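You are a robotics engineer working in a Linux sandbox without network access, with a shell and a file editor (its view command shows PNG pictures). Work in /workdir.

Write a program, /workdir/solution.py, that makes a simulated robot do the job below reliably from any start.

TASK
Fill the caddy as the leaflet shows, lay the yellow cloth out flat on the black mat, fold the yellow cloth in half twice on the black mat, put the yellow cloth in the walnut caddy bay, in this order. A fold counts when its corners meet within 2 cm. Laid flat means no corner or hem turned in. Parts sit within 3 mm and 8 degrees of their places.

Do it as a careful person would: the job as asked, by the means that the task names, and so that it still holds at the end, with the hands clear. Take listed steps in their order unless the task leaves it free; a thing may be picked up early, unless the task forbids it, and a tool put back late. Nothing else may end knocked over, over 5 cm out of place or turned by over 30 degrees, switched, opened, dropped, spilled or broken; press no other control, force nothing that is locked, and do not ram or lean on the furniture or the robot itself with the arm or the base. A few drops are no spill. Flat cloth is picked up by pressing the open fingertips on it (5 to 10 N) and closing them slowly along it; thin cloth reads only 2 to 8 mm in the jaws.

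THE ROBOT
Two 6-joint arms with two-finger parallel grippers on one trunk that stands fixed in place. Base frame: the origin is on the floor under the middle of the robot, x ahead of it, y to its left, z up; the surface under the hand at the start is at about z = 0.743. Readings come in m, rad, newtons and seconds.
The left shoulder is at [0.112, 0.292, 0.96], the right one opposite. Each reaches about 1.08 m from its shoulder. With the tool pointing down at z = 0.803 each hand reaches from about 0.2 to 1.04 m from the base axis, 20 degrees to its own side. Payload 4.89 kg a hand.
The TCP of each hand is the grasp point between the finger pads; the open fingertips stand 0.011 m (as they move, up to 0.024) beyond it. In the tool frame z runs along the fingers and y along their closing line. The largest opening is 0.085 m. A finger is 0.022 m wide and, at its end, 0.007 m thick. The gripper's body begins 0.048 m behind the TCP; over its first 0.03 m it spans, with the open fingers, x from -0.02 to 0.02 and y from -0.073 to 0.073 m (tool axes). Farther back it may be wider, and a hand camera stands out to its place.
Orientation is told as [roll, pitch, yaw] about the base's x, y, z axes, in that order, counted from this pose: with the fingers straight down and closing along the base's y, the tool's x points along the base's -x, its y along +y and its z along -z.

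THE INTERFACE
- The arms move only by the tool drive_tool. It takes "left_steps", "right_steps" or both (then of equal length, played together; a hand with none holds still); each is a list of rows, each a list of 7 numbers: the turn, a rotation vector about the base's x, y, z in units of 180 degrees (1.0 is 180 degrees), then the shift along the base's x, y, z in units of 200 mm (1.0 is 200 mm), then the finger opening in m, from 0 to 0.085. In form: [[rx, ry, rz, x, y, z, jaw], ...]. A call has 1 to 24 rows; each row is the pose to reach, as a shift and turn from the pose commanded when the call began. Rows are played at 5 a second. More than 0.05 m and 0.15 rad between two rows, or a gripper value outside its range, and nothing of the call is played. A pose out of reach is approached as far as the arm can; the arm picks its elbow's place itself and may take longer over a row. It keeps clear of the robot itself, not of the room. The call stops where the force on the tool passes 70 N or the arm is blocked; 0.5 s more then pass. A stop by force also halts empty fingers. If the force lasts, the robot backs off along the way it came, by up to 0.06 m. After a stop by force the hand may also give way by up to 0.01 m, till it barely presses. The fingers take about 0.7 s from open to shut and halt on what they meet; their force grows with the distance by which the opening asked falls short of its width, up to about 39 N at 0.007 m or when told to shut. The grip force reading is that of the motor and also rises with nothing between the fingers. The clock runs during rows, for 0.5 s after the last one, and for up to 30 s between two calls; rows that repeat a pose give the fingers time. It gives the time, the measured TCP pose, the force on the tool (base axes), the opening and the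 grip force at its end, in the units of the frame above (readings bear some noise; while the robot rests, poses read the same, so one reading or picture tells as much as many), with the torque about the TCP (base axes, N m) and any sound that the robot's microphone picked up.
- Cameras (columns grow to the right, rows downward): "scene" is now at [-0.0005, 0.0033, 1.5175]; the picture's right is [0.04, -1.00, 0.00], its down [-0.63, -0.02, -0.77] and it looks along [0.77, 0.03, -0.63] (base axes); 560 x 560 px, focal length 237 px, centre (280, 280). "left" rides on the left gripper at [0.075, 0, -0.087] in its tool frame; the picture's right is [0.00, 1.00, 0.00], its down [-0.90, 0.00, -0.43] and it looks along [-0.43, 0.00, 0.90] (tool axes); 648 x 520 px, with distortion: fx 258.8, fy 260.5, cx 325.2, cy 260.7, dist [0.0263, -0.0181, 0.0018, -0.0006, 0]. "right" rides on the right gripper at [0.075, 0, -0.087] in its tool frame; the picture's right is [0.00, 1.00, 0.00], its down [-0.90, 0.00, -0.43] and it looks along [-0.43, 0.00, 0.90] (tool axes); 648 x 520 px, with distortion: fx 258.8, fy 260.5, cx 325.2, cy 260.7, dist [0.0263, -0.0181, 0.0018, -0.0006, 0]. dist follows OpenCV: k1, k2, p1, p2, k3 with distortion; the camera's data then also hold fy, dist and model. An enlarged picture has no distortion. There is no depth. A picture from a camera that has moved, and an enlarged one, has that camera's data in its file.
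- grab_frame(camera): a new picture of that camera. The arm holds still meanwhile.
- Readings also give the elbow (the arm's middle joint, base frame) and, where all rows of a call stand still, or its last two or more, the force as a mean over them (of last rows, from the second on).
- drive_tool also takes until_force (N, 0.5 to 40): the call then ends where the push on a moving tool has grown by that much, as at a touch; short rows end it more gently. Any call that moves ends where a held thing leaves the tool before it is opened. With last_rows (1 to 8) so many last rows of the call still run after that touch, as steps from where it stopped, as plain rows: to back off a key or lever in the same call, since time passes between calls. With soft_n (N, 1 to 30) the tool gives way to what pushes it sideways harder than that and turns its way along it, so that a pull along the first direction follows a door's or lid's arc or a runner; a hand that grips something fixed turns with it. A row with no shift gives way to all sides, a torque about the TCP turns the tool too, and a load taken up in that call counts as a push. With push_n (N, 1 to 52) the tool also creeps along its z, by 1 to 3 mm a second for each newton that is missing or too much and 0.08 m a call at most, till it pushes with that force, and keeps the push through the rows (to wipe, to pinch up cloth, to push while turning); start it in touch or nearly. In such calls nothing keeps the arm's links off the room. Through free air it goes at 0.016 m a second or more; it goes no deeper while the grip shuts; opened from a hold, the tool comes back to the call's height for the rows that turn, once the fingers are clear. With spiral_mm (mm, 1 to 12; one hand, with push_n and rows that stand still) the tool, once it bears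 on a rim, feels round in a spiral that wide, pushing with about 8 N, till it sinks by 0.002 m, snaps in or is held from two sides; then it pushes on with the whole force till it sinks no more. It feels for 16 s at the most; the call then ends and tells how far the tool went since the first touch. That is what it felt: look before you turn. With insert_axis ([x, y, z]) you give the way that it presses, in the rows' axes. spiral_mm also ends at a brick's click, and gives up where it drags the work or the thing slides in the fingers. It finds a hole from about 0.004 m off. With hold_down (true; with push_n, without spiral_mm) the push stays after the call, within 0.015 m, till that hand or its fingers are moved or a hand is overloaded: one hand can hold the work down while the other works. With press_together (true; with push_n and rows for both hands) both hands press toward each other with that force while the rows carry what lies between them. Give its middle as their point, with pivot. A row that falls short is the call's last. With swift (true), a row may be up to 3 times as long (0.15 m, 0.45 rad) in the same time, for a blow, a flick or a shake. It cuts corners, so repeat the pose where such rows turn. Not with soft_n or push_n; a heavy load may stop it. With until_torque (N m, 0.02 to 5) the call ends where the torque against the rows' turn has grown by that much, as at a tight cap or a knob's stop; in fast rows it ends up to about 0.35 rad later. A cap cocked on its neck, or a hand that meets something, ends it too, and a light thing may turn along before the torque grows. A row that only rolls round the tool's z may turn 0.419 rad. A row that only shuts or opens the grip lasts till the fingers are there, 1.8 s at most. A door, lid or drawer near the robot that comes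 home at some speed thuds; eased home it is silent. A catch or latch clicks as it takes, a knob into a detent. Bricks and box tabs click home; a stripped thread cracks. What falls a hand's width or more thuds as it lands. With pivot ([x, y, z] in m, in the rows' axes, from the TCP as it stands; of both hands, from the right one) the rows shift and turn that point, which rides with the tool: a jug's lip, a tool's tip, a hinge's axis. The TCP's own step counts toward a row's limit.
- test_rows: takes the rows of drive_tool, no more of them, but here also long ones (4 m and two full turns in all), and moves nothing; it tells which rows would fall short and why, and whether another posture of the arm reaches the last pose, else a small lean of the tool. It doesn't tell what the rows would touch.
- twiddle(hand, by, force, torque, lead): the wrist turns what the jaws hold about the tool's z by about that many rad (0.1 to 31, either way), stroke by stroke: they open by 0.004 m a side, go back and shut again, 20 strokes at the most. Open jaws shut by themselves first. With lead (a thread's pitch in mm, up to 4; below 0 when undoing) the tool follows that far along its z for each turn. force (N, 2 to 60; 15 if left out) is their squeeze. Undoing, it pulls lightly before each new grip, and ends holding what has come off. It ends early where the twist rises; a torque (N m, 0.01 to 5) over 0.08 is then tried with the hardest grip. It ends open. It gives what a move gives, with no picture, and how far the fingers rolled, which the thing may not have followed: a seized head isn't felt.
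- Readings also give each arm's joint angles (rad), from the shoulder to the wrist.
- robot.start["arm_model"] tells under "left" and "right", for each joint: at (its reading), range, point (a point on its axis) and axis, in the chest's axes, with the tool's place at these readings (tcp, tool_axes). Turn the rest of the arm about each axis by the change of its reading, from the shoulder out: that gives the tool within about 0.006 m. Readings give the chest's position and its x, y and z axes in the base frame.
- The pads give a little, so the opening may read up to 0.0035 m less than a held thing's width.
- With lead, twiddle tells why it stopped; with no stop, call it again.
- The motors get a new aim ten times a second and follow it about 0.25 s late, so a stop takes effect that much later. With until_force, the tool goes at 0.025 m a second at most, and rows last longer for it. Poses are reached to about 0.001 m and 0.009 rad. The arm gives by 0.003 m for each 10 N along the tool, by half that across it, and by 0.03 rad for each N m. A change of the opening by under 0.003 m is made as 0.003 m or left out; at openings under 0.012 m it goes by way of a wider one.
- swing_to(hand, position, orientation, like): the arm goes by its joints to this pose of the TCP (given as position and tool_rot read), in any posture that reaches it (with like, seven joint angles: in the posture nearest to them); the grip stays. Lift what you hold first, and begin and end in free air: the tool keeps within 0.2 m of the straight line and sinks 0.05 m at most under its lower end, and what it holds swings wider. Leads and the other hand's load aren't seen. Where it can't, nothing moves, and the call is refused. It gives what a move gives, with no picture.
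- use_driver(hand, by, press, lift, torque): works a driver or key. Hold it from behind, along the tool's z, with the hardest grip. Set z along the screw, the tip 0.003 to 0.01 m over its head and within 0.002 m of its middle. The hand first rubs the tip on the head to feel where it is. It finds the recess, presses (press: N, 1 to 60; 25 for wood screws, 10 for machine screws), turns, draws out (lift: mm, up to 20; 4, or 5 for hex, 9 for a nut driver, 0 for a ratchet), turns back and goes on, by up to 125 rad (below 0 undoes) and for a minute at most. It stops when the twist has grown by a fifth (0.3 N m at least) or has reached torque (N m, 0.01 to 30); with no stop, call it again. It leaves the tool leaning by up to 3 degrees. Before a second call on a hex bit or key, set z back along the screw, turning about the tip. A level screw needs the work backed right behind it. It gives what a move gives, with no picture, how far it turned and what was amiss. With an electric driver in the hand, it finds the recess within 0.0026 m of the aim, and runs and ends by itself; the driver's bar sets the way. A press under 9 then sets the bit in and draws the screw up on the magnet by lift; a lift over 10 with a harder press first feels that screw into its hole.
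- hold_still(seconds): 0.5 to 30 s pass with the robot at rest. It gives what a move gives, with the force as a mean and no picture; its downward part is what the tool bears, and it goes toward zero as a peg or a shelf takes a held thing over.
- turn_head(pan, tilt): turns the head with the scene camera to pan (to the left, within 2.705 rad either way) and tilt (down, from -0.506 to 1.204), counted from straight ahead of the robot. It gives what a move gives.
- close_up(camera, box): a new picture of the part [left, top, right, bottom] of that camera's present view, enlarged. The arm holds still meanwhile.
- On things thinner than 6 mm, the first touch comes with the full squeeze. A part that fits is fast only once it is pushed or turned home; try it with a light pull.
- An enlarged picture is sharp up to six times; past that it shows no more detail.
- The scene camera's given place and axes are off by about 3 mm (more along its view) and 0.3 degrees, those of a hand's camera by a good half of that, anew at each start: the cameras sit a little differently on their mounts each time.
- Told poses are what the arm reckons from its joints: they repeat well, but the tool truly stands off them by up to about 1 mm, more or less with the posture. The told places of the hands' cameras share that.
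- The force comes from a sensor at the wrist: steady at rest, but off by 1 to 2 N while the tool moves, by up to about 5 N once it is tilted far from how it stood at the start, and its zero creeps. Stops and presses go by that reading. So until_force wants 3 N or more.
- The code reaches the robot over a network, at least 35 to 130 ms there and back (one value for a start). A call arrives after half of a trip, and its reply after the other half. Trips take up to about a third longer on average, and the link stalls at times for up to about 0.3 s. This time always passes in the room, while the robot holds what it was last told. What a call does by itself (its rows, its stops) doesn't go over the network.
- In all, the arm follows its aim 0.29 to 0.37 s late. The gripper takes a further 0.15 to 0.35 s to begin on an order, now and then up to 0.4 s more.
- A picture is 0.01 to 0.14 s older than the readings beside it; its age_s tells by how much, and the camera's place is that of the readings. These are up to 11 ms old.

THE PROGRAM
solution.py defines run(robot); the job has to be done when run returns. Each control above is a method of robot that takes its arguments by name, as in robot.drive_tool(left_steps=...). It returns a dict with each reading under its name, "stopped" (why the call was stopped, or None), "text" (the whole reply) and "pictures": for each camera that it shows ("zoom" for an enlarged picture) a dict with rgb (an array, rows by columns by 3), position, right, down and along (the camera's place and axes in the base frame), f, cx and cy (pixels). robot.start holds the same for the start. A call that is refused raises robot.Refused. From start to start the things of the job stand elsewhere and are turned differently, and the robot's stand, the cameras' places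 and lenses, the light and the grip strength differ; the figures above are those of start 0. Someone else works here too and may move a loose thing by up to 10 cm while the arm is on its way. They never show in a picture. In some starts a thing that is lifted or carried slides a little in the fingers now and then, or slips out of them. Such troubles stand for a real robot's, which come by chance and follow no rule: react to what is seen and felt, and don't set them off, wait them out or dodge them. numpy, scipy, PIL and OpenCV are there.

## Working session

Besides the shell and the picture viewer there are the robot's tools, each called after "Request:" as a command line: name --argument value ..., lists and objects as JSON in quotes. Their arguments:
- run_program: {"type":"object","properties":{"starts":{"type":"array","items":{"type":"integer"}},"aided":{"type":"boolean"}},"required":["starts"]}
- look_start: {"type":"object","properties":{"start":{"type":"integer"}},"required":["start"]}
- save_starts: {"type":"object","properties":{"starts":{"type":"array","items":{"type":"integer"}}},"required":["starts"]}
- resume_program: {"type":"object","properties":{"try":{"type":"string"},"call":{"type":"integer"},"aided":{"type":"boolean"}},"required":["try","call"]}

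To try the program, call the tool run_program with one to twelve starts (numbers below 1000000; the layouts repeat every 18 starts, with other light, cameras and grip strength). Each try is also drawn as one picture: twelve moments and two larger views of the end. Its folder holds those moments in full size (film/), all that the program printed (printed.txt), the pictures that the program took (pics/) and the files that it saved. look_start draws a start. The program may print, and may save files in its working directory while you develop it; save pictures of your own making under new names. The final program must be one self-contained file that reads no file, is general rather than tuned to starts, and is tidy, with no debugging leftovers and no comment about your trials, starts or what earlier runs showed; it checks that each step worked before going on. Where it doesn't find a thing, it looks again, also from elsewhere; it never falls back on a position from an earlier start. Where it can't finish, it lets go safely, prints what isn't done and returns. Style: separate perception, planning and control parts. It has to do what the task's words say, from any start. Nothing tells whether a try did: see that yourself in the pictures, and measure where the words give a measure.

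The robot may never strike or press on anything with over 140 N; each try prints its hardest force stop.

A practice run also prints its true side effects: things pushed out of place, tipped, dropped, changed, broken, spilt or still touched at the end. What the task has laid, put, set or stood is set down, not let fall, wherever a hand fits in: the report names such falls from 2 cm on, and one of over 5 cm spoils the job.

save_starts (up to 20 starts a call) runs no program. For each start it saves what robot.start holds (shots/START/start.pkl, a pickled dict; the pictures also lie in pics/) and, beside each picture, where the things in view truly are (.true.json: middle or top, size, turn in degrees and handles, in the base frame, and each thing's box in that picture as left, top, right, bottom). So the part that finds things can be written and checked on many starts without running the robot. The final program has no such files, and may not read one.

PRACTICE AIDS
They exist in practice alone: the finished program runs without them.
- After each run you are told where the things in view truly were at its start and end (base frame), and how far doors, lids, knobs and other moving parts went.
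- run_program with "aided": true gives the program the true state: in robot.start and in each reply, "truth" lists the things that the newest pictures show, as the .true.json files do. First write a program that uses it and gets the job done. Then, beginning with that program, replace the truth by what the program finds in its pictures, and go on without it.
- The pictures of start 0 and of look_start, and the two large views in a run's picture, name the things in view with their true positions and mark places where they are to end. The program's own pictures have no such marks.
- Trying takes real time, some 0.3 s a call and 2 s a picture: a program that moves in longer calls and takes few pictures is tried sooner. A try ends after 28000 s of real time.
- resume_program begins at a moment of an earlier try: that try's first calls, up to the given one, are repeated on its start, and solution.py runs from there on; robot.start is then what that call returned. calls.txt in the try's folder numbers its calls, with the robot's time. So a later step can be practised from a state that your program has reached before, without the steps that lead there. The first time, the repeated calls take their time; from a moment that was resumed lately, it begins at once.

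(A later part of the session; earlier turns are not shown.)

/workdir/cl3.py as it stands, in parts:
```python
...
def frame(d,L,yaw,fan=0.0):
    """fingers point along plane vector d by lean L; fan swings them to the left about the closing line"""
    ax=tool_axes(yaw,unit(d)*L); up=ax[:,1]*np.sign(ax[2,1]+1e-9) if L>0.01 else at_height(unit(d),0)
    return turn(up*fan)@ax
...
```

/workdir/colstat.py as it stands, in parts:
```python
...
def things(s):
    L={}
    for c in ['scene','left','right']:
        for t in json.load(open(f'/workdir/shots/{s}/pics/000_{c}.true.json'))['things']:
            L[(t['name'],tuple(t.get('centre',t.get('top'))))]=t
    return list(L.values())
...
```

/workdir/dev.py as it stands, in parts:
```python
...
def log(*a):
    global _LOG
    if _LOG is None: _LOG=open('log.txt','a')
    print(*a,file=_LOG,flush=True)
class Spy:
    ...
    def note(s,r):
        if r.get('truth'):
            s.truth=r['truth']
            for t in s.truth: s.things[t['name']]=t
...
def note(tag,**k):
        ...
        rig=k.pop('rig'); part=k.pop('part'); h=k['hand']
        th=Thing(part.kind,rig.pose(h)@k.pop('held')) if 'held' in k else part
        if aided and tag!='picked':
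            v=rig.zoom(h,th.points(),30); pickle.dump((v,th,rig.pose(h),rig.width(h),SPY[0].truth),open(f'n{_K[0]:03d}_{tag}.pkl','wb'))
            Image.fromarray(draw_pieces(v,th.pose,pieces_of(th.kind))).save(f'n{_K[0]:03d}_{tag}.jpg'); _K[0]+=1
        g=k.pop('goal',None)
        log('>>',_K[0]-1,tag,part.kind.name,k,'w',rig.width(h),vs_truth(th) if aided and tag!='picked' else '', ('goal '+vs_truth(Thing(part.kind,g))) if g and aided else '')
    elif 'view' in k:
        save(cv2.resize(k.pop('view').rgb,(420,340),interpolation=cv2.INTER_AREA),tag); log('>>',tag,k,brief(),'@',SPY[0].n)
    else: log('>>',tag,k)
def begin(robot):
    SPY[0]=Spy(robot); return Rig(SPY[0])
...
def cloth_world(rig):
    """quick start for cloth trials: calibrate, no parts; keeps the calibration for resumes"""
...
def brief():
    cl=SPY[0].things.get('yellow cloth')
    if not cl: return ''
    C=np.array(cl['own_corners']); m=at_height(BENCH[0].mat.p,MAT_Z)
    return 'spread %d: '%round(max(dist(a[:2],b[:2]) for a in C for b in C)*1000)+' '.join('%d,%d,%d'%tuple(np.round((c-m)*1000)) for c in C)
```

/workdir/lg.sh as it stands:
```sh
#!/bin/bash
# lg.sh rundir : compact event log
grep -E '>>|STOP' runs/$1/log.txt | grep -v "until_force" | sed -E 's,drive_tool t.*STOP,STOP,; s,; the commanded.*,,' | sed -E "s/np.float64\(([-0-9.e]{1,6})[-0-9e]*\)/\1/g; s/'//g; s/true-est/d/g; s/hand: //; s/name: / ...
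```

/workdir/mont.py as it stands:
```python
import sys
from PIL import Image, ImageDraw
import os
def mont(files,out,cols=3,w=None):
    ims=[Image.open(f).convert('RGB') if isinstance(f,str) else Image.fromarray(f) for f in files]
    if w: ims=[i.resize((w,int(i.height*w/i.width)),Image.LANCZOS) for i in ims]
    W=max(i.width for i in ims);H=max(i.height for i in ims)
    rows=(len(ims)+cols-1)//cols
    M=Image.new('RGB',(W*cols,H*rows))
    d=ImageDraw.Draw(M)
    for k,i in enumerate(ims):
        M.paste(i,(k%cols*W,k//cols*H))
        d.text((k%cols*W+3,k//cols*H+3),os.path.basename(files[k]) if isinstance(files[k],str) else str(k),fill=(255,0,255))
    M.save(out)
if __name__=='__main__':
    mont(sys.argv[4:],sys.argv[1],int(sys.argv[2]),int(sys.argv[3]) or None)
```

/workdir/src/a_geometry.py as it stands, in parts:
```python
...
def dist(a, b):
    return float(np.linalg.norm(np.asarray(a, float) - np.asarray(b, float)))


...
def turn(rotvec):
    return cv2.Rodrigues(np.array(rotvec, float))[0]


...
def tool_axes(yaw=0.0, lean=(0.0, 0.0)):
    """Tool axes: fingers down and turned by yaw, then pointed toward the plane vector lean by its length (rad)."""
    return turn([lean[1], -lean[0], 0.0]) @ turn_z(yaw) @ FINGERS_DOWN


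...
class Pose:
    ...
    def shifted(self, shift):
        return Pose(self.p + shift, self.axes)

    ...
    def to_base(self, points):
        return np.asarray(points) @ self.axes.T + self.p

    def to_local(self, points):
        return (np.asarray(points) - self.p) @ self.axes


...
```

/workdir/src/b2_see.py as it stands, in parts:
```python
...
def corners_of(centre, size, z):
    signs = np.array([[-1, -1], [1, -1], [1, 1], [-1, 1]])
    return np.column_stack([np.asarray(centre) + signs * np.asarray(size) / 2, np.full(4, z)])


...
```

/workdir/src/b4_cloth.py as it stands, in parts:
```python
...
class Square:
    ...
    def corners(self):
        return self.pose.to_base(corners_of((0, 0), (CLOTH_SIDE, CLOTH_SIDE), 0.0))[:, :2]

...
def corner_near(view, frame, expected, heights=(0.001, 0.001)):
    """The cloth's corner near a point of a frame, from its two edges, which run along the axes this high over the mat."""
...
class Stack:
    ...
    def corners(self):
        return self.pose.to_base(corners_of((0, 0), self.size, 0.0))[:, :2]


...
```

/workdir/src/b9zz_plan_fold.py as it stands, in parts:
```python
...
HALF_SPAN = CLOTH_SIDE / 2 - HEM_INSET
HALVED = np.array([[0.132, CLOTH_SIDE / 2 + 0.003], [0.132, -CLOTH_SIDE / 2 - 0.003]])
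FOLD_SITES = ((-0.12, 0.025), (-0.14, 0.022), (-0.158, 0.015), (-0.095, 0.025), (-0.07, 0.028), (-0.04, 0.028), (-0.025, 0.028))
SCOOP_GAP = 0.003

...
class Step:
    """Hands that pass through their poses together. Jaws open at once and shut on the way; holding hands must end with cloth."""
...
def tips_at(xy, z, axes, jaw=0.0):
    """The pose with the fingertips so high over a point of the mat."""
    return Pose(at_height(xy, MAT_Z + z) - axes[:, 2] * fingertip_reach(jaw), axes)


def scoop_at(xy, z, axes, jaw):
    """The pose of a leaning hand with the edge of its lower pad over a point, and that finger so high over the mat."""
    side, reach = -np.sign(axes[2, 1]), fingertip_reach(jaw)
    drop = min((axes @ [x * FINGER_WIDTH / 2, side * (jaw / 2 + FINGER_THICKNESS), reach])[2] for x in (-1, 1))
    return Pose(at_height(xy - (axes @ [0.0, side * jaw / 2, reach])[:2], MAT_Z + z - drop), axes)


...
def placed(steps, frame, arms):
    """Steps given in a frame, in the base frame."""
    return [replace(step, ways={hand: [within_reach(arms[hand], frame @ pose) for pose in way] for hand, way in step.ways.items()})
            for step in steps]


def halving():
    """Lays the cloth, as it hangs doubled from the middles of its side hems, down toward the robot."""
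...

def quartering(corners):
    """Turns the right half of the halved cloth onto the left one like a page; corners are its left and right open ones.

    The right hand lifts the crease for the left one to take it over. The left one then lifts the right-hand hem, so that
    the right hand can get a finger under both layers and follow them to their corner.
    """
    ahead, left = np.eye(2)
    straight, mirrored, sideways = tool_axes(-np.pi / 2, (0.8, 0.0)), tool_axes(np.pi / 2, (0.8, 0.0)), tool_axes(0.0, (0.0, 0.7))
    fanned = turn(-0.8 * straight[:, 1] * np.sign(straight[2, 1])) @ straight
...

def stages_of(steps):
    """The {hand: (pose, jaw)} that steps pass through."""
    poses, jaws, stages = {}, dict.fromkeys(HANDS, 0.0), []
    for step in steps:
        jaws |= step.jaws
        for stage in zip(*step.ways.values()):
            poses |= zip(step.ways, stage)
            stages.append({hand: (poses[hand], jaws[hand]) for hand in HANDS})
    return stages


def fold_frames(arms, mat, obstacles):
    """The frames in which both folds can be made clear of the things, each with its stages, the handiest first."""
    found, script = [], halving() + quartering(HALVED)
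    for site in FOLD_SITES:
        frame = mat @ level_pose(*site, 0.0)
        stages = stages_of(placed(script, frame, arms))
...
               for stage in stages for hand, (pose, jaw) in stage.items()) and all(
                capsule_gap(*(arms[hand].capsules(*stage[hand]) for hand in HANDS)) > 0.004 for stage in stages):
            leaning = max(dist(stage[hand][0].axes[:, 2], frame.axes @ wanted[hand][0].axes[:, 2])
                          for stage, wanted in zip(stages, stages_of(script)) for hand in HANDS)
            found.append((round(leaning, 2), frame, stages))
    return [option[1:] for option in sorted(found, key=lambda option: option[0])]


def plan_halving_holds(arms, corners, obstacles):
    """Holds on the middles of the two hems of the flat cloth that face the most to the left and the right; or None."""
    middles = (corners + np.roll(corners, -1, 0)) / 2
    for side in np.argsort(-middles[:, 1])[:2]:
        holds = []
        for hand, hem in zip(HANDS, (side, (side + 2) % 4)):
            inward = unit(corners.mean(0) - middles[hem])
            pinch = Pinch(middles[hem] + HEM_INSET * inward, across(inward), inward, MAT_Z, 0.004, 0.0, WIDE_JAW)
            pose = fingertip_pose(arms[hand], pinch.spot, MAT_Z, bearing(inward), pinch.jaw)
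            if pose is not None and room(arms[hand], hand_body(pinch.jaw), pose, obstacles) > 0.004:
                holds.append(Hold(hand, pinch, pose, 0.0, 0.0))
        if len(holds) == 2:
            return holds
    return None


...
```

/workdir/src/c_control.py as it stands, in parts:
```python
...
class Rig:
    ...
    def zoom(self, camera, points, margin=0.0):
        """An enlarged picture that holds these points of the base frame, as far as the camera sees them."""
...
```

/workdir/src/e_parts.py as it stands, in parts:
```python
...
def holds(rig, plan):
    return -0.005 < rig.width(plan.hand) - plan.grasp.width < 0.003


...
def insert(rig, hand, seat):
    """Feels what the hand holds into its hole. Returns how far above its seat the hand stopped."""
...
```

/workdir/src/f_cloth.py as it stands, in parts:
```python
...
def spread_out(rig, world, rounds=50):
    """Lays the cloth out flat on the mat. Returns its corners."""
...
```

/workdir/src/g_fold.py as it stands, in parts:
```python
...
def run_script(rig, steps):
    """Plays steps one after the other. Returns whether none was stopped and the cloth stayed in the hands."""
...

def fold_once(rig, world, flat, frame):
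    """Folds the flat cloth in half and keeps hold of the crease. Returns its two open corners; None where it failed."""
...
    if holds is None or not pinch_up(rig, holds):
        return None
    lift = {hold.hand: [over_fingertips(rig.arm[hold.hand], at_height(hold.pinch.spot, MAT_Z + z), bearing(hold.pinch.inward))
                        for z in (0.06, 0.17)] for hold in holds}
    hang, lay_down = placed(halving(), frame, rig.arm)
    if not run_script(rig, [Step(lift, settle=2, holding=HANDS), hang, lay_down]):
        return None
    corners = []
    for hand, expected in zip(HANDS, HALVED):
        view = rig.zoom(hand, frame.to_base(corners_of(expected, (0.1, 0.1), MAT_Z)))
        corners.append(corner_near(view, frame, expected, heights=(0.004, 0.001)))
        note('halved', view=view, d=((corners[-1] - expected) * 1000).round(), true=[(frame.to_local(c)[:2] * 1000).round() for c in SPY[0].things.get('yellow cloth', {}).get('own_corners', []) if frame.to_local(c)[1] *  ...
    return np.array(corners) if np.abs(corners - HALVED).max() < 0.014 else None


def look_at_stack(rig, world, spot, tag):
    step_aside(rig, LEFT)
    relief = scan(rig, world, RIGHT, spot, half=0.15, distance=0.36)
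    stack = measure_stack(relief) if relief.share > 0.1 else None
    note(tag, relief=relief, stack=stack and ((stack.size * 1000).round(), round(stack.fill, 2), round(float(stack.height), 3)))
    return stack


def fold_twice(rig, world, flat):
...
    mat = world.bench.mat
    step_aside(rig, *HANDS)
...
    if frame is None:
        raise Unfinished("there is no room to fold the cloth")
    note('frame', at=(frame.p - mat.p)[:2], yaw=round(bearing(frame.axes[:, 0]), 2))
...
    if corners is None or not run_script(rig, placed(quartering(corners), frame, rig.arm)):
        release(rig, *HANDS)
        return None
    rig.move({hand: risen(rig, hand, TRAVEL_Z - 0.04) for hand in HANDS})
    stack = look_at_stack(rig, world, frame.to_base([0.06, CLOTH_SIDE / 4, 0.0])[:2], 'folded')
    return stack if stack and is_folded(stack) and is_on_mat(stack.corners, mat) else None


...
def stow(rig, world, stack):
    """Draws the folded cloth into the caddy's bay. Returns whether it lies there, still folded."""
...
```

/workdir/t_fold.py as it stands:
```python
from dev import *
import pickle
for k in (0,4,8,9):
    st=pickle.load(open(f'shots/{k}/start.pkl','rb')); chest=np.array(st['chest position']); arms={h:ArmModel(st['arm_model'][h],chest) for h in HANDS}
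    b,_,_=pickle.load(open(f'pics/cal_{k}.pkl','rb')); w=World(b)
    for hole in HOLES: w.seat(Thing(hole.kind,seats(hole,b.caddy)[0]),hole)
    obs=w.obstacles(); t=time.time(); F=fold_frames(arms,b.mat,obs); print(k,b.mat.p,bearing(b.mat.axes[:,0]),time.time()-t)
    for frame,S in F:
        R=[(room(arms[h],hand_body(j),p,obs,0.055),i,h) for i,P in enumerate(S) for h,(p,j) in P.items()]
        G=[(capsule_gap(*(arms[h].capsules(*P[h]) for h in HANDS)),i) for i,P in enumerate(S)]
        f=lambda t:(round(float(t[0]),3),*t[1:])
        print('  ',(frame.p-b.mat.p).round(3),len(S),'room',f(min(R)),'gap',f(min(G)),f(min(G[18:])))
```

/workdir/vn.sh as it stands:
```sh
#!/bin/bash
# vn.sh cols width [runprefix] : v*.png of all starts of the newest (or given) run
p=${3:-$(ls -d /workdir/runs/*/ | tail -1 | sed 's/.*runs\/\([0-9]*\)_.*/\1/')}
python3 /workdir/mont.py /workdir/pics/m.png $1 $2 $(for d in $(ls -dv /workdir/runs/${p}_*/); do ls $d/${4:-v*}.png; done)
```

```bash
cd /workdir
python3 - <<'E'
p='/workdir/src/b9zz_plan_fold.py'; s=open(p).read()
s=s.replace("MAT_Z, 0.004, 0.0, WIDE_JAW)","MAT_Z, 0.004, 0.0, CREASE_JAW)").replace("SCOOP_GAP = 0.003","CREASE_JAW = 0.039  # leaves the cloth room for one buckle only, midway between the fingers\nSCOOP_GAP = 0.003")
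a=s.index('def quartering'); b=s.index('def stages_of')
s=s[:a]+'''def taking_hem(corner):
    """Takes both layers of the halved cloth's right-hand hem, at the crease and near the open corner at this place.

    The right hand lifts the crease for the left one to take it over. The left one then lifts the hem, so that the right
    hand can get a finger under both layers and follow them to their corner.
    """
    straight, mirrored, sideways = tool_axes(-np.pi / 2, (0.8, 0.0)), tool_axes(np.pi / 2, (0.8, 0.0)), tool_axes(0.0, (0.0, 0.7))
    fanned = turn(-0.8 * straight[:, 1] * np.sign(straight[2, 1])) @ straight
    lifted = tips_at((0.002, -HALF_SPAN), 0.028, mirrored)
    backed = lifted.shifted(-0.045 * mirrored[:, 2])
    raised = tips_at(CREASE_GRIP + (0.011, 0.0), 0.05, straight)
    entry, grip = np.array([0.054, corner[1]]), corner + CORNER_GRIP
    return [
        Step({}, {LEFT: 0.02}, settle=3),
        Step({LEFT: [tips_at((-0.04, HALF_SPAN), 0.024, straight)], RIGHT: [lifted]}, holding=(RIGHT,)),
        Step({LEFT: [scoop_at(CREASE_GRIP + (-0.049, 0.036), 0.004, fanned, 0.03)]}, {LEFT: 0.03}, 0.15, 1),
        Step({LEFT: [scoop_at(CREASE_GRIP + (0.0, 0.016), SCOOP_GAP, fanned, 0.03)]}, speed=0.06, settle=1),
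        Step({}, {RIGHT: 0.02}, settle=3),
        Step({RIGHT: [backed]}),
        Step({RIGHT: [backed.shifted(np.array([0.0, -0.06, 0.05])), scoop_at(entry - (0.0, 0.07), 0.06, sideways, 0.04)]},
             {RIGHT: 0.04}, 0.22),
        Step({LEFT: [scoop_at(CREASE_GRIP, SCOOP_GAP, straight, 0.03)]}, speed=0.06, settle=1),
        Step({LEFT: [tips_at(CREASE_GRIP, 0.012, straight)]}, {LEFT: 0.0}, settle=2, holding=(LEFT,)),
        Step({LEFT: [raised], RIGHT: [scoop_at(entry - (0.0, 0.025), 0.03, sideways, 0.04)]}, speed=0.08, settle=1, holding=(LEFT,)),
        Step({RIGHT: [scoop_at(entry - (0.0, 0.008), SCOOP_GAP + 0.001, sideways, 0.04),
                      scoop_at(entry + (0.0, 0.022), SCOOP_GAP, sideways, 0.04)]}, speed=0.05, settle=1),
        Step({LEFT: [raised, tips_at(CREASE_GRIP, 0.02, straight)],
              RIGHT: [scoop_at(grip - (back, 0.0), SCOOP_GAP, sideways, 0.04) for back in (0.03, 0.0)]}, speed=0.05, settle=1),
        Step({RIGHT: [tips_at(grip, 0.012, sideways)]}, {RIGHT: 0.0}, settle=2, holding=HANDS),
    ]


def turning_over(corners):
    """Turns the hem held over like a page, till the right of these two open corners lies on the left one.

    The first step ends with the hem in the air and the left corner in the right hand's view.
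    """
    def arc(start, end, height, angle):
        return start + (end - start) * (1 - np.cos(angle)) / 2, 0.018 + height * dist(start, end) / 2 * np.sin(angle)

    crease_end = CREASE_GRIP * (1, 0) + corners[0] - (HALVED[0, 0], 0.042)
    corner_end = corners[0] + (CORNER_GRIP[0], -0.038)
    angles = np.linspace(0, np.pi, 13)[1:]
    left = [tips_at(*arc(CREASE_GRIP, crease_end, 0.85, angle), tool_axes(angle - np.pi / 2, (0.8 + 0.45 * np.sin(angle), 0.0)))
            for angle in angles]
    right = [tips_at(*arc(corners[1] + CORNER_GRIP, corner_end, 0.9, angle), tool_axes(0.0, (0.0, max(0.0, 0.7 * (1 - angle / 1.9)))))
             for angle in angles]
    return [
        Step({LEFT: left[:8], RIGHT: right[:8]}, speed=0.08, settle=1, holding=HANDS),
        Step({LEFT: left[8:], RIGHT: right[8:]}, speed=0.08, settle=1, holding=HANDS),
        Step({RIGHT: [right[-1].shifted(np.array([0.0, 0.02, 0.0]))]}, {LEFT: 0.02, RIGHT: 0.04}, 0.035, 1),
        Step({LEFT: [left[-1].shifted(np.array([-0.04, 0.0, 0.008]))], RIGHT: [right[-1].shifted(np.array([0.0, 0.02, 0.03]))]}, speed=0.06),
    ]


'''+s[b:]
s=s.replace("halving() + quartering(HALVED)","halving() + taking_hem(HALVED[1]) + turning_over(HALVED)")
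s=s.replace("FOLD_SITES =","CREASE_GRIP, CORNER_GRIP = np.array([0.004, 0.02 - HALF_SPAN]), np.array([-0.013, 0.02])\nFOLD_SITES =")
open(p,'w').write(s)
p='/workdir/src/g_fold.py'; s=open(p).read()
a=s.index("    corners = []\n"); b=s.index("def look_at_stack")
s=s[:a]+'''    corners = np.array([find_open_corner(rig, hand, frame, expected, 0.004) for hand, expected in zip(HANDS, HALVED)])
    return corners if np.all(np.abs(corners - HALVED) < (0.008, 0.012)) else None


def fold_again(rig, frame, corners):
    """Folds the halved cloth in half again and lets it go. Returns whether the hands kept their holds."""
    if not run_script(rig, placed(taking_hem(corners[1]) + turning_over(corners)[:1], frame, rig.arm)):
        return False
    fixed = find_open_corner(rig, RIGHT, frame, corners[0], 0.003)
    return dist(fixed, corners[0]) < 0.035 and run_script(rig, placed(turning_over(np.array([fixed, corners[1]]))[1:], frame, rig.arm))


'''+s[b:]
s=s.replace('''def fold_once(''','''def find_open_corner(rig, hand, frame, expected, height):
    view = rig.zoom(hand, frame.to_base(corners_of(expected, (0.1, 0.1), MAT_Z)))
    corner = corner_near(view, frame, expected, heights=(height, 0.001))
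    note('corner', view=view, at=(corner * 1000).round(), true=[(frame.to_local(c)[:2] * 1000).round().tolist() for c in SPY[0].things.get('yellow cloth', {}).get('own_corners', []) if frame.to_local(c)[1] * expected[1] > 0])
    return corner


def fold_once(''')
s=s.replace("if corners is None or not run_script(rig, placed(quartering(corners), frame, rig.arm)):","if corners is None or not fold_again(rig, frame, corners):")
open(p,'w').write(s)
p='/workdir/dev.py'; s=open(p).read()
s=s.replace("log('>>',tag,k,brief(),'@',SPY[0].n)","log('>>',tag,k,'@',SPY[0].n)")
open(p,'w').write(s)
E
cat > solution.py <<'E'
import sys; sys.path.insert(0,'/workdir')
from dev import *
def run(robot):
    g=begin(robot); w=cloth_world(g)
    try:
        st=fold_twice(g,w,spread_out(g,w,16))
        print('folded',st is not None)
        if st: print('stowed',stow(g,w,st))
    except Unfinished as e: print(e)
E
python3 t_fold.py | grep -A1 '^[0-9]'
```

```text
0 [0.6631 0.0139 0.    ] -0.0012399977272764826 0.4323866367340088
   [-0.12   0.025  0.   ] 33 room (0.008, 14, 'right') gap (0.009, 15) (0.02, 30)
--
4 [0.7619 0.0654 0.    ] 0.0002795867327173378 0.5827889442443848
   [-0.158  0.015  0.   ] 33 room (0.003, 14, 'right') gap (0.009, 15) (0.015, 31)
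--
8 [ 0.5117 -0.0359  0.    ] 0.0009960312535344186 0.4401991367340088
   [-0.04   0.028  0.   ] 33 room (0.006, 18, 'right') gap (0.009, 15) (0.02, 30)
--
9 [0.8117 0.0158 0.    ] -0.0027460444663409945 0.5938186645507812
   [-0.158  0.015  0.   ] 33 room (0.004, 14, 'right') gap (0.009, 15) (0.015, 31)
```

Request:
resume_program --try "051_start0" --call 150 --aided true

```text
start 0: the program ran to its end; ended at 438 s after 46 calls; force stops 0; side effects: none; picture: runs/061_start0/film.png
truly, at the start (base frame, m): table oil bottle middle [0.774, 0.377, 0.784], turned -178.0 degrees; wood soap bottle middle [0.806, 0.225, 0.78], turned -103.0 degrees; touch up pen middle [0.813, 0.435, 0.792], turned -90.0 degrees; cork block middle [0.894, 0.285, 0.763], turned 140.0 degrees; wax tin middle [0.736, 0.256, 0.758], turned 47.0 degrees; wax applicator middle [0.879, 0.463, 0.765], turned 92.0 degrees; filler stick middle [0.839, 0.501, 0.766], turned -176.0 degrees; filler stick middle [0.669, 0.337, 0.766], turned -126.0 degrees; filler stick middle [0.958, 0.379, 0.766], turned -73.0 degrees; yellow cloth middle [0.576, 0.372, 0.762], its own corners [[0.529, 0.411, 0.741], [0.563, 0.317, 0.741], [0.535, 0.358, 0.789], [0.609, 0.491, 0.741]], 20% lying open; black mat top [0.662, 0.015, 0.743], turned -90.0 degrees; walnut caddy bay top [0.601, -0.305, 0.746], turned -90.0 degrees; pen holder middle [0.747, 0.435, 0.752], turned -90.0 degrees; walnut caddy middle [0.657, -0.305, 0.757], turned -90.0 degrees
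truly, at the end (base frame, m): table oil bottle middle [0.774, 0.377, 0.784], turned -178.0 degrees; wood soap bottle middle [0.806, 0.225, 0.78], turned -103.0 degrees; touch up pen middle [0.813, 0.435, 0.792], turned -90.0 degrees; cork block middle [0.894, 0.285, 0.763], turned 140.0 degrees; wax tin middle [0.736, 0.256, 0.758], turned 47.0 degrees; wax applicator middle [0.879, 0.463, 0.765], turned 92.0 degrees; filler stick middle [0.839, 0.501, 0.766], turned -176.0 degrees; filler stick middle [0.669, 0.337, 0.766], turned -126.0 degrees; filler stick middle [0.958, 0.379, 0.766], turned -73.0 degrees; yellow cloth middle [0.584, 0.126, 0.746], its own corners [[0.651, 0.202, 0.748], [0.646, 0.204, 0.747], [0.632, 0.209, 0.747], [0.66, 0.194, 0.744]], 27% lying open; black mat top [0.662, 0.015, 0.743], turned -90.0 degrees; walnut caddy bay top [0.601, -0.305, 0.746], turned -90.0 degrees; pen holder middle [0.747, 0.435, 0.752], turned -90.0 degrees
folded False
```

```bash
cd /workdir; ./lg.sh 061_start0 220; ./vn.sh 3 380
```

```text
0 flat 1.03 [] {gaps: [3, 2, 3, 3]} @ 6
frame {at: array([-0.12 , 0.0251]), yaw: -0.0}
pinch {w: [(left, 0.0019, 3.0, 0.0), (right, 0.0019, 3.7, 0.0)]}
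corner {at: array([131., 159.]), true: [[112.0, 161.0], [134.0, 151.0]]} @ 16
corner {at: array([ 131., -146.]), true: [[135.0, -146.0], [133.0, -134.0]]} @ 17
corner {at: array([136., 155.]), true: [[122.0, 58.0], [124.0, 59.0], [113.0, 154.0], [136.0, 145.0]]} @ 33
1 folded 0.26 [] {stack: (array([153., 156.]), 0.96, 0.019)} spread 32: -12,188,5 -17,190,4 -31,195,4 -3,180,1 @ 42
```

View /workdir/pics/m.png

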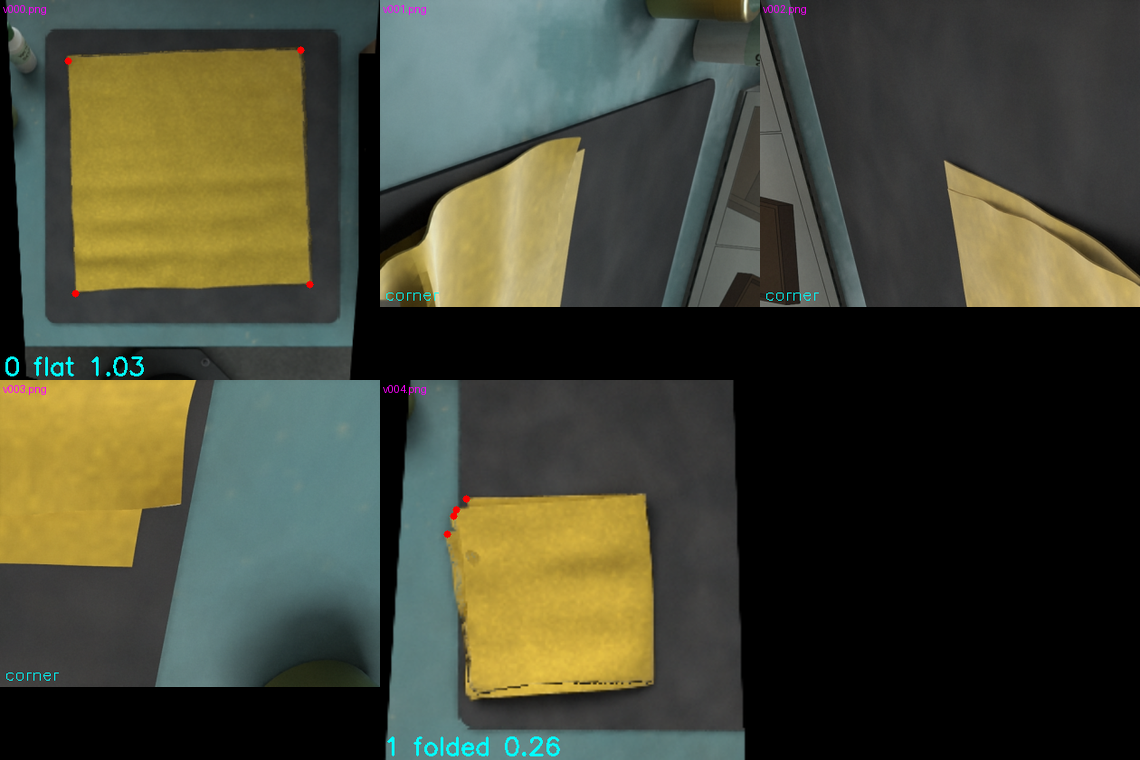

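```bash
cd /workdir && ls src && wc -l src/*.py && cat src/b9zz_plan_fold.py src/g_fold.py
```

```text
a_geometry.py
b1_kit.py
b2_see.py
b3_parts.py
b4_cloth.py
b9_plan_parts.py
b9z_plan_cloth.py
b9zz_plan_fold.py
c_control.py
d_survey.py
e_parts.py
f_cloth.py
g_fold.py
   337 src/a_geometry.py
   105 src/b1_kit.py
   259 src/b2_see.py
   397 src/b3_parts.py
   273 src/b4_cloth.py
   223 src/b9_plan_parts.py
   293 src/b9z_plan_cloth.py
   170 src/b9zz_plan_fold.py
   156 src/c_control.py
   100 src/d_survey.py
   215 src/e_parts.py
   196 src/f_cloth.py
   102 src/g_fold.py
  2826 total


# =============================================================================
# Planning: folding the cloth and drawing it into the bay
# =============================================================================
# The folds are planned in a level frame whose origin lies between the fingertips as the first fold ends. Its x runs
# from the crease to the open edge and its y to the left.

HEM_INSET = 0.014
HALF_SPAN = CLOTH_SIDE / 2 - HEM_INSET
HALVED = np.array([[0.132, CLOTH_SIDE / 2 + 0.003], [0.132, -CLOTH_SIDE / 2 - 0.003]])
CREASE_GRIP, CORNER_GRIP = np.array([0.004, 0.02 - HALF_SPAN]), np.array([-0.013, 0.02])
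FOLD_SITES = ((-0.12, 0.025), (-0.14, 0.022), (-0.158, 0.015), (-0.095, 0.025), (-0.07, 0.028), (-0.04, 0.028), (-0.025, 0.028))
CREASE_JAW = 0.039  # leaves the cloth room for one buckle only, midway between the fingers
SCOOP_GAP = 0.003


@dataclass
class Step:
    """Hands that pass through their poses together. Jaws open at once and shut on the way; holding hands must end with cloth."""
    ways: dict
    jaws: dict = field(default_factory=dict)
    speed: float = 0.1
    settle: int = 0
    holding: tuple = ()


def tips_at(xy, z, axes, jaw=0.0):
    """The pose with the fingertips so high over a point of the mat."""
    return Pose(at_height(xy, MAT_Z + z) - axes[:, 2] * fingertip_reach(jaw), axes)


def scoop_at(xy, z, axes, jaw):
    """The pose of a leaning hand with the edge of its lower pad over a point, and that finger so high over the mat."""
    side, reach = -np.sign(axes[2, 1]), fingertip_reach(jaw)
    drop = min((axes @ [x * FINGER_WIDTH / 2, side * (jaw / 2 + FINGER_THICKNESS), reach])[2] for x in (-1, 1))
    return Pose(at_height(xy - (axes @ [0.0, side * jaw / 2, reach])[:2], MAT_Z + z - drop), axes)


def within_reach(arm, pose):
    """The pose leaned about its fingertips, away from the shoulder, as far as the reach asks."""
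    return pose if arm.spare(pose) > 0.006 else over_fingertips(arm, fingertips(pose), *yaw_and_lean(pose.axes))


def placed(steps, frame, arms):
    """Steps given in a frame, in the base frame."""
    return [replace(step, ways={hand: [within_reach(arms[hand], frame @ pose) for pose in way] for hand, way in step.ways.items()})
            for step in steps]


def halving():
    """Lays the cloth, as it hangs doubled from the middles of its side hems, down toward the robot."""
    def ways(*stages):
        return {hand: [tips_at((x, OUTWARD[hand] * HALF_SPAN), z, tool_axes(-OUTWARD[hand] * np.pi / 2, (lean, 0.0)))
                       for x, z, lean in stages] for hand in HANDS}

    return [Step(ways((0.225, 0.17, 0.0)), settle=2, holding=HANDS),
            Step(ways((0.19, 0.14, 0.1), (0.105, 0.08, 0.4), (0.03, 0.028, 0.7), (0.0, 0.016, 0.8)), settle=1, holding=HANDS)]


def taking_hem(corner):
    """Takes both layers of the halved cloth's right-hand hem, at the crease and near the open corner at this place.

    The right hand lifts the crease for the left one to take it over. The left one then lifts the hem, so that the right
    hand can get a finger under both layers and follow them to their corner.
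    """
    straight, mirrored, sideways = tool_axes(-np.pi / 2, (0.8, 0.0)), tool_axes(np.pi / 2, (0.8, 0.0)), tool_axes(0.0, (0.0, 0.7))
    fanned = turn(-0.8 * straight[:, 1] * np.sign(straight[2, 1])) @ straight
    lifted = tips_at((0.002, -HALF_SPAN), 0.028, mirrored)
    backed = lifted.shifted(-0.045 * mirrored[:, 2])
    raised = tips_at(CREASE_GRIP + (0.011, 0.0), 0.05, straight)
    entry, grip = np.array([0.054, corner[1]]), corner + CORNER_GRIP
    return [
        Step({}, {LEFT: 0.02}, settle=3),
        Step({LEFT: [tips_at((-0.04, HALF_SPAN), 0.024, straight)], RIGHT: [lifted]}, holding=(RIGHT,)),
        Step({LEFT: [scoop_at(CREASE_GRIP + (-0.049, 0.036), 0.004, fanned, 0.03)]}, {LEFT: 0.03}, 0.15, 1),
        Step({LEFT: [scoop_at(CREASE_GRIP + (0.0, 0.016), SCOOP_GAP, fanned, 0.03)]}, speed=0.06, settle=1),
        Step({}, {RIGHT: 0.02}, settle=3),
        Step({RIGHT: [backed]}),
        Step({RIGHT: [backed.shifted(np.array([0.0, -0.06, 0.05])), scoop_at(entry - (0.0, 0.07), 0.06, sideways, 0.04)]},
             {RIGHT: 0.04}, 0.22),
        Step({LEFT: [scoop_at(CREASE_GRIP, SCOOP_GAP, straight, 0.03)]}, speed=0.06, settle=1),
        Step({LEFT: [tips_at(CREASE_GRIP, 0.012, straight)]}, {LEFT: 0.0}, settle=2, holding=(LEFT,)),
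        Step({LEFT: [raised], RIGHT: [scoop_at(entry - (0.0, 0.025), 0.03, sideways, 0.04)]}, speed=0.08, settle=1, holding=(LEFT,)),
        Step({RIGHT: [scoop_at(entry - (0.0, 0.008), SCOOP_GAP + 0.001, sideways, 0.04),
                      scoop_at(entry + (0.0, 0.022), SCOOP_GAP, sideways, 0.04)]}, speed=0.05, settle=1),
        Step({LEFT: [raised, tips_at(CREASE_GRIP, 0.02, straight)],
              RIGHT: [scoop_at(grip - (back, 0.0), SCOOP_GAP, sideways, 0.04) for back in (0.03, 0.0)]}, speed=0.05, settle=1),
        Step({RIGHT: [tips_at(grip, 0.012, sideways)]}, {RIGHT: 0.0}, settle=2, holding=HANDS),
    ]


def turning_over(corners):
    """Turns the hem held over like a page, till the right of these two open corners lies on the left one.

    The first step ends with the hem in the air and the left corner in the right hand's view.
    """
    def arc(start, end, height, angle):
        return start + (end - start) * (1 - np.cos(angle)) / 2, 0.018 + height * dist(start, end) / 2 * np.sin(angle)

    crease_end = CREASE_GRIP * (1, 0) + corners[0] - (HALVED[0, 0], 0.042)
    corner_end = corners[0] + (CORNER_GRIP[0], -0.038)
    angles = np.linspace(0, np.pi, 13)[1:]
    left = [tips_at(*arc(CREASE_GRIP, crease_end, 0.85, angle), tool_axes(angle - np.pi / 2, (0.8 + 0.45 * np.sin(angle), 0.0)))
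            for angle in angles]
    right = [tips_at(*arc(corners[1] + CORNER_GRIP, corner_end, 0.9, angle), tool_axes(0.0, (0.0, max(0.0, 0.7 * (1 - angle / 1.9)))))
             for angle in angles]
    return [
        Step({LEFT: left[:8], RIGHT: right[:8]}, speed=0.08, settle=1, holding=HANDS),
        Step({LEFT: left[8:], RIGHT: right[8:]}, speed=0.08, settle=1, holding=HANDS),
        Step({RIGHT: [right[-1].shifted(np.array([0.0, 0.02, 0.0]))]}, {LEFT: 0.02, RIGHT: 0.04}, 0.035, 1),
        Step({LEFT: [left[-1].shifted(np.array([-0.04, 0.0, 0.008]))], RIGHT: [right[-1].shifted(np.array([0.0, 0.02, 0.03]))]}, speed=0.06),
    ]


def stages_of(steps):
    """The {hand: (pose, jaw)} that steps pass through."""
    poses, jaws, stages = {}, dict.fromkeys(HANDS, 0.0), []
    for step in steps:
        jaws |= step.jaws
        for stage in zip(*step.ways.values()):
            poses |= zip(step.ways, stage)
            stages.append({hand: (poses[hand], jaws[hand]) for hand in HANDS})
    return stages


def fold_frames(arms, mat, obstacles):
    """The frames in which both folds can be made clear of the things, each with its stages, the handiest first."""
    found, script = [], halving() + taking_hem(HALVED[1]) + turning_over(HALVED)
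    for site in FOLD_SITES:
        frame = mat @ level_pose(*site, 0.0)
        stages = stages_of(placed(script, frame, arms))
        if all(room(arms[hand], hand_body(jaw), pose, obstacles, girth=0.055) > 0.002
               for stage in stages for hand, (pose, jaw) in stage.items()) and all(
                capsule_gap(*(arms[hand].capsules(*stage[hand]) for hand in HANDS)) > 0.004 for stage in stages):
            leaning = max(dist(stage[hand][0].axes[:, 2], frame.axes @ wanted[hand][0].axes[:, 2])
                          for stage, wanted in zip(stages, stages_of(script)) for hand in HANDS)
            found.append((round(leaning, 2), frame, stages))
    return [option[1:] for option in sorted(found, key=lambda option: option[0])]


def plan_halving_holds(arms, corners, obstacles):
    """Holds on the middles of the two hems of the flat cloth that face the most to the left and the right; or None."""
    middles = (corners + np.roll(corners, -1, 0)) / 2
    for side in np.argsort(-middles[:, 1])[:2]:
        holds = []
        for hand, hem in zip(HANDS, (side, (side + 2) % 4)):
            inward = unit(corners.mean(0) - middles[hem])
            pinch = Pinch(middles[hem] + HEM_INSET * inward, across(inward), inward, MAT_Z, 0.004, 0.0, CREASE_JAW)
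            pose = fingertip_pose(arms[hand], pinch.spot, MAT_Z, bearing(inward), pinch.jaw)
            if pose is not None and room(arms[hand], hand_body(pinch.jaw), pose, obstacles) > 0.004:
                holds.append(Hold(hand, pinch, pose, 0.0, 0.0))
        if len(holds) == 2:
            return holds
    return None


def drawing_in(grip, yaw, caddy):
    """Draws the folded cloth by its crease, gripped at a point with this yaw, low over the rim and down into the bay."""
    bay, final = caddy.to_base([*BAY_CENTRE, 0.0])[:2], bearing(caddy.axes[:, 0])
    away, side = heading(yaw - np.pi / 2), heading(final + np.pi / 2)

    def over_bay(*stages):
        return {RIGHT: [tips_at(bay + y * side, z, tool_axes(final)) for y, z in stages]}

    start = [tips_at(grip + shift * away, z, tool_axes(yaw)) for shift, z in ((0.002, 0.012), (0.03, 0.02))]
    return [Step({RIGHT: start + over_bay((0.21, 0.02), (0.15, 0.062))[RIGHT]}, speed=0.07, settle=1, holding=(RIGHT,)),
            Step(over_bay((0.08, 0.062), (0.04, 0.04), (0.0, 0.025), (-0.052, 0.018)), speed=0.07, settle=1, holding=(RIGHT,)),
            Step(over_bay((-0.068, 0.018)), {RIGHT: 0.032}, 0.03, 1),
            Step(over_bay((-0.068, 0.12)))]


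# =============================================================================
# The job, last stage: folding the cloth twice and putting it in the bay
# =============================================================================

def run_script(rig, steps):
    """Plays steps one after the other. Returns whether none was stopped and the cloth stayed in the hands."""
    for step in steps:
        stopped = rig.perform(step)
        if stopped or not all(has_cloth(rig, hand) for hand in step.holding):
            note('script', step=[s is step for s in steps].index(True), stopped=stopped, w=[rig.width(h) for h in HANDS])
            return False
    return True


def find_open_corner(rig, hand, frame, expected, height):
    view = rig.zoom(hand, frame.to_base(corners_of(expected, (0.1, 0.1), MAT_Z)))
    corner = corner_near(view, frame, expected, heights=(height, 0.001))
    note('corner', view=view, at=(corner * 1000).round(), true=[(frame.to_local(c)[:2] * 1000).round().tolist() for c in SPY[0].things.get('yellow cloth', {}).get('own_corners', []) if frame.to_local(c)[1] * expected[1] > 0])
    return corner


def fold_once(rig, world, flat, frame):
    """Folds the flat cloth in half and keeps hold of the crease. Returns its two open corners; None where it failed."""
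    holds = plan_halving_holds(rig.arm, flat, world.obstacles())
    if holds is None or not pinch_up(rig, holds):
        return None
    lift = {hold.hand: [over_fingertips(rig.arm[hold.hand], at_height(hold.pinch.spot, MAT_Z + z), bearing(hold.pinch.inward))
                        for z in (0.06, 0.17)] for hold in holds}
    hang, lay_down = placed(halving(), frame, rig.arm)
    if not run_script(rig, [Step(lift, settle=2, holding=HANDS), hang, lay_down]):
        return None
    corners = np.array([find_open_corner(rig, hand, frame, expected, 0.004) for hand, expected in zip(HANDS, HALVED)])
    return corners if np.all(np.abs(corners - HALVED) < (0.008, 0.012)) else None


def fold_again(rig, frame, corners):
    """Folds the halved cloth in half again and lets it go. Returns whether the hands kept their holds."""
    if not run_script(rig, placed(taking_hem(corners[1]) + turning_over(corners)[:1], frame, rig.arm)):
        return False
    fixed = find_open_corner(rig, RIGHT, frame, corners[0], 0.003)
    return dist(fixed, corners[0]) < 0.035 and run_script(rig, placed(turning_over(np.array([fixed, corners[1]]))[1:], frame, rig.arm))


def look_at_stack(rig, world, spot, tag):
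    step_aside(rig, LEFT)
    relief = scan(rig, world, RIGHT, spot, half=0.15, distance=0.36)
    stack = measure_stack(relief) if relief.share > 0.1 else None
    note(tag, relief=relief, stack=stack and ((stack.size * 1000).round(), round(stack.fill, 2), round(float(stack.height), 3)))
    return stack


def fold_twice(rig, world, flat):
    """Folds the cloth with these flat corners in half twice on the mat. Returns the stack; None where it isn't folded well."""
    mat = world.bench.mat
    step_aside(rig, *HANDS)
    frame = next((frame for frame, stages in fold_frames(rig.arm, mat, world.obstacles()) if rig.can_follow(stages)), None)
    if frame is None:
        raise Unfinished("there is no room to fold the cloth")
    note('frame', at=(frame.p - mat.p)[:2], yaw=round(bearing(frame.axes[:, 0]), 2))
    corners = fold_once(rig, world, flat, frame)
    if corners is None or not fold_again(rig, frame, corners):
        release(rig, *HANDS)
        return None
    rig.move({hand: risen(rig, hand, TRAVEL_Z - 0.04) for hand in HANDS})
    stack = look_at_stack(rig, world, frame.to_base([0.06, CLOTH_SIDE / 4, 0.0])[:2], 'folded')
    return stack if stack and is_folded(stack) and is_on_mat(stack.corners, mat) else None


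def grip_crease(rig, stack):
    """Pins the stack with one finger and ploughs the other under the crease on its right. Returns the grip's place."""
    inward, yaw = stack.pose.axes[:2, 1], bearing(stack.pose.axes[:, 0])
    spot = stack.pose.p[:2] + inward * (PINCH_JAW / 2 - 0.008 - stack.size[1] / 2)
    pose = tips_at(spot, 0.002, tool_axes(yaw, inward * 0.04), PINCH_JAW)
    if rig.move({RIGHT: [risen(rig, RIGHT, TRAVEL_Z - 0.04), pose.raised(0.1), pose.raised(0.02), pose.raised(0.005)]}, jaw=PINCH_JAW):
        return None
    shares = (0, 0, 0, 0, *np.linspace(0, 1, 13), 1, 1)
    rig.play({RIGHT: [(rig.aim[RIGHT].shifted(at_height(inward, 0) * share * PINCH_JAW / 2), PINCH_JAW * (1 - share))
                      for share in shares]}, push_n=8)
    note('plough', w=rig.width(RIGHT))
    return fingertips(rig.aim[RIGHT])[:2] if has_cloth(rig, RIGHT) else None


def stow(rig, world, stack):
    """Draws the folded cloth into the caddy's bay. Returns whether it lies there, still folded."""
    caddy = world.bench.caddy
    grip = grip_crease(rig, stack)
    if grip is None or not run_script(rig, drawing_in(grip, bearing(stack.pose.axes[:, 0]), caddy)):
        release(rig, RIGHT)
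        return False
    stack = look_at_stack(rig, world, caddy.to_base([*BAY_CENTRE, 0.0])[:2], 'stowed')
    return stack is not None and is_folded(stack) and is_in_bay(stack.corners, caddy)


def put_cloth_away(rig, world):
    """Lays the cloth flat, folds it and stows it; where a step fails it begins again with laying it flat."""
    for _ in range(4):
        stack = fold_twice(rig, world, spread_out(rig, world))
        if stack and stow(rig, world, stack):
            return
    raise Unfinished("the cloth could not be folded and put in the bay")
```

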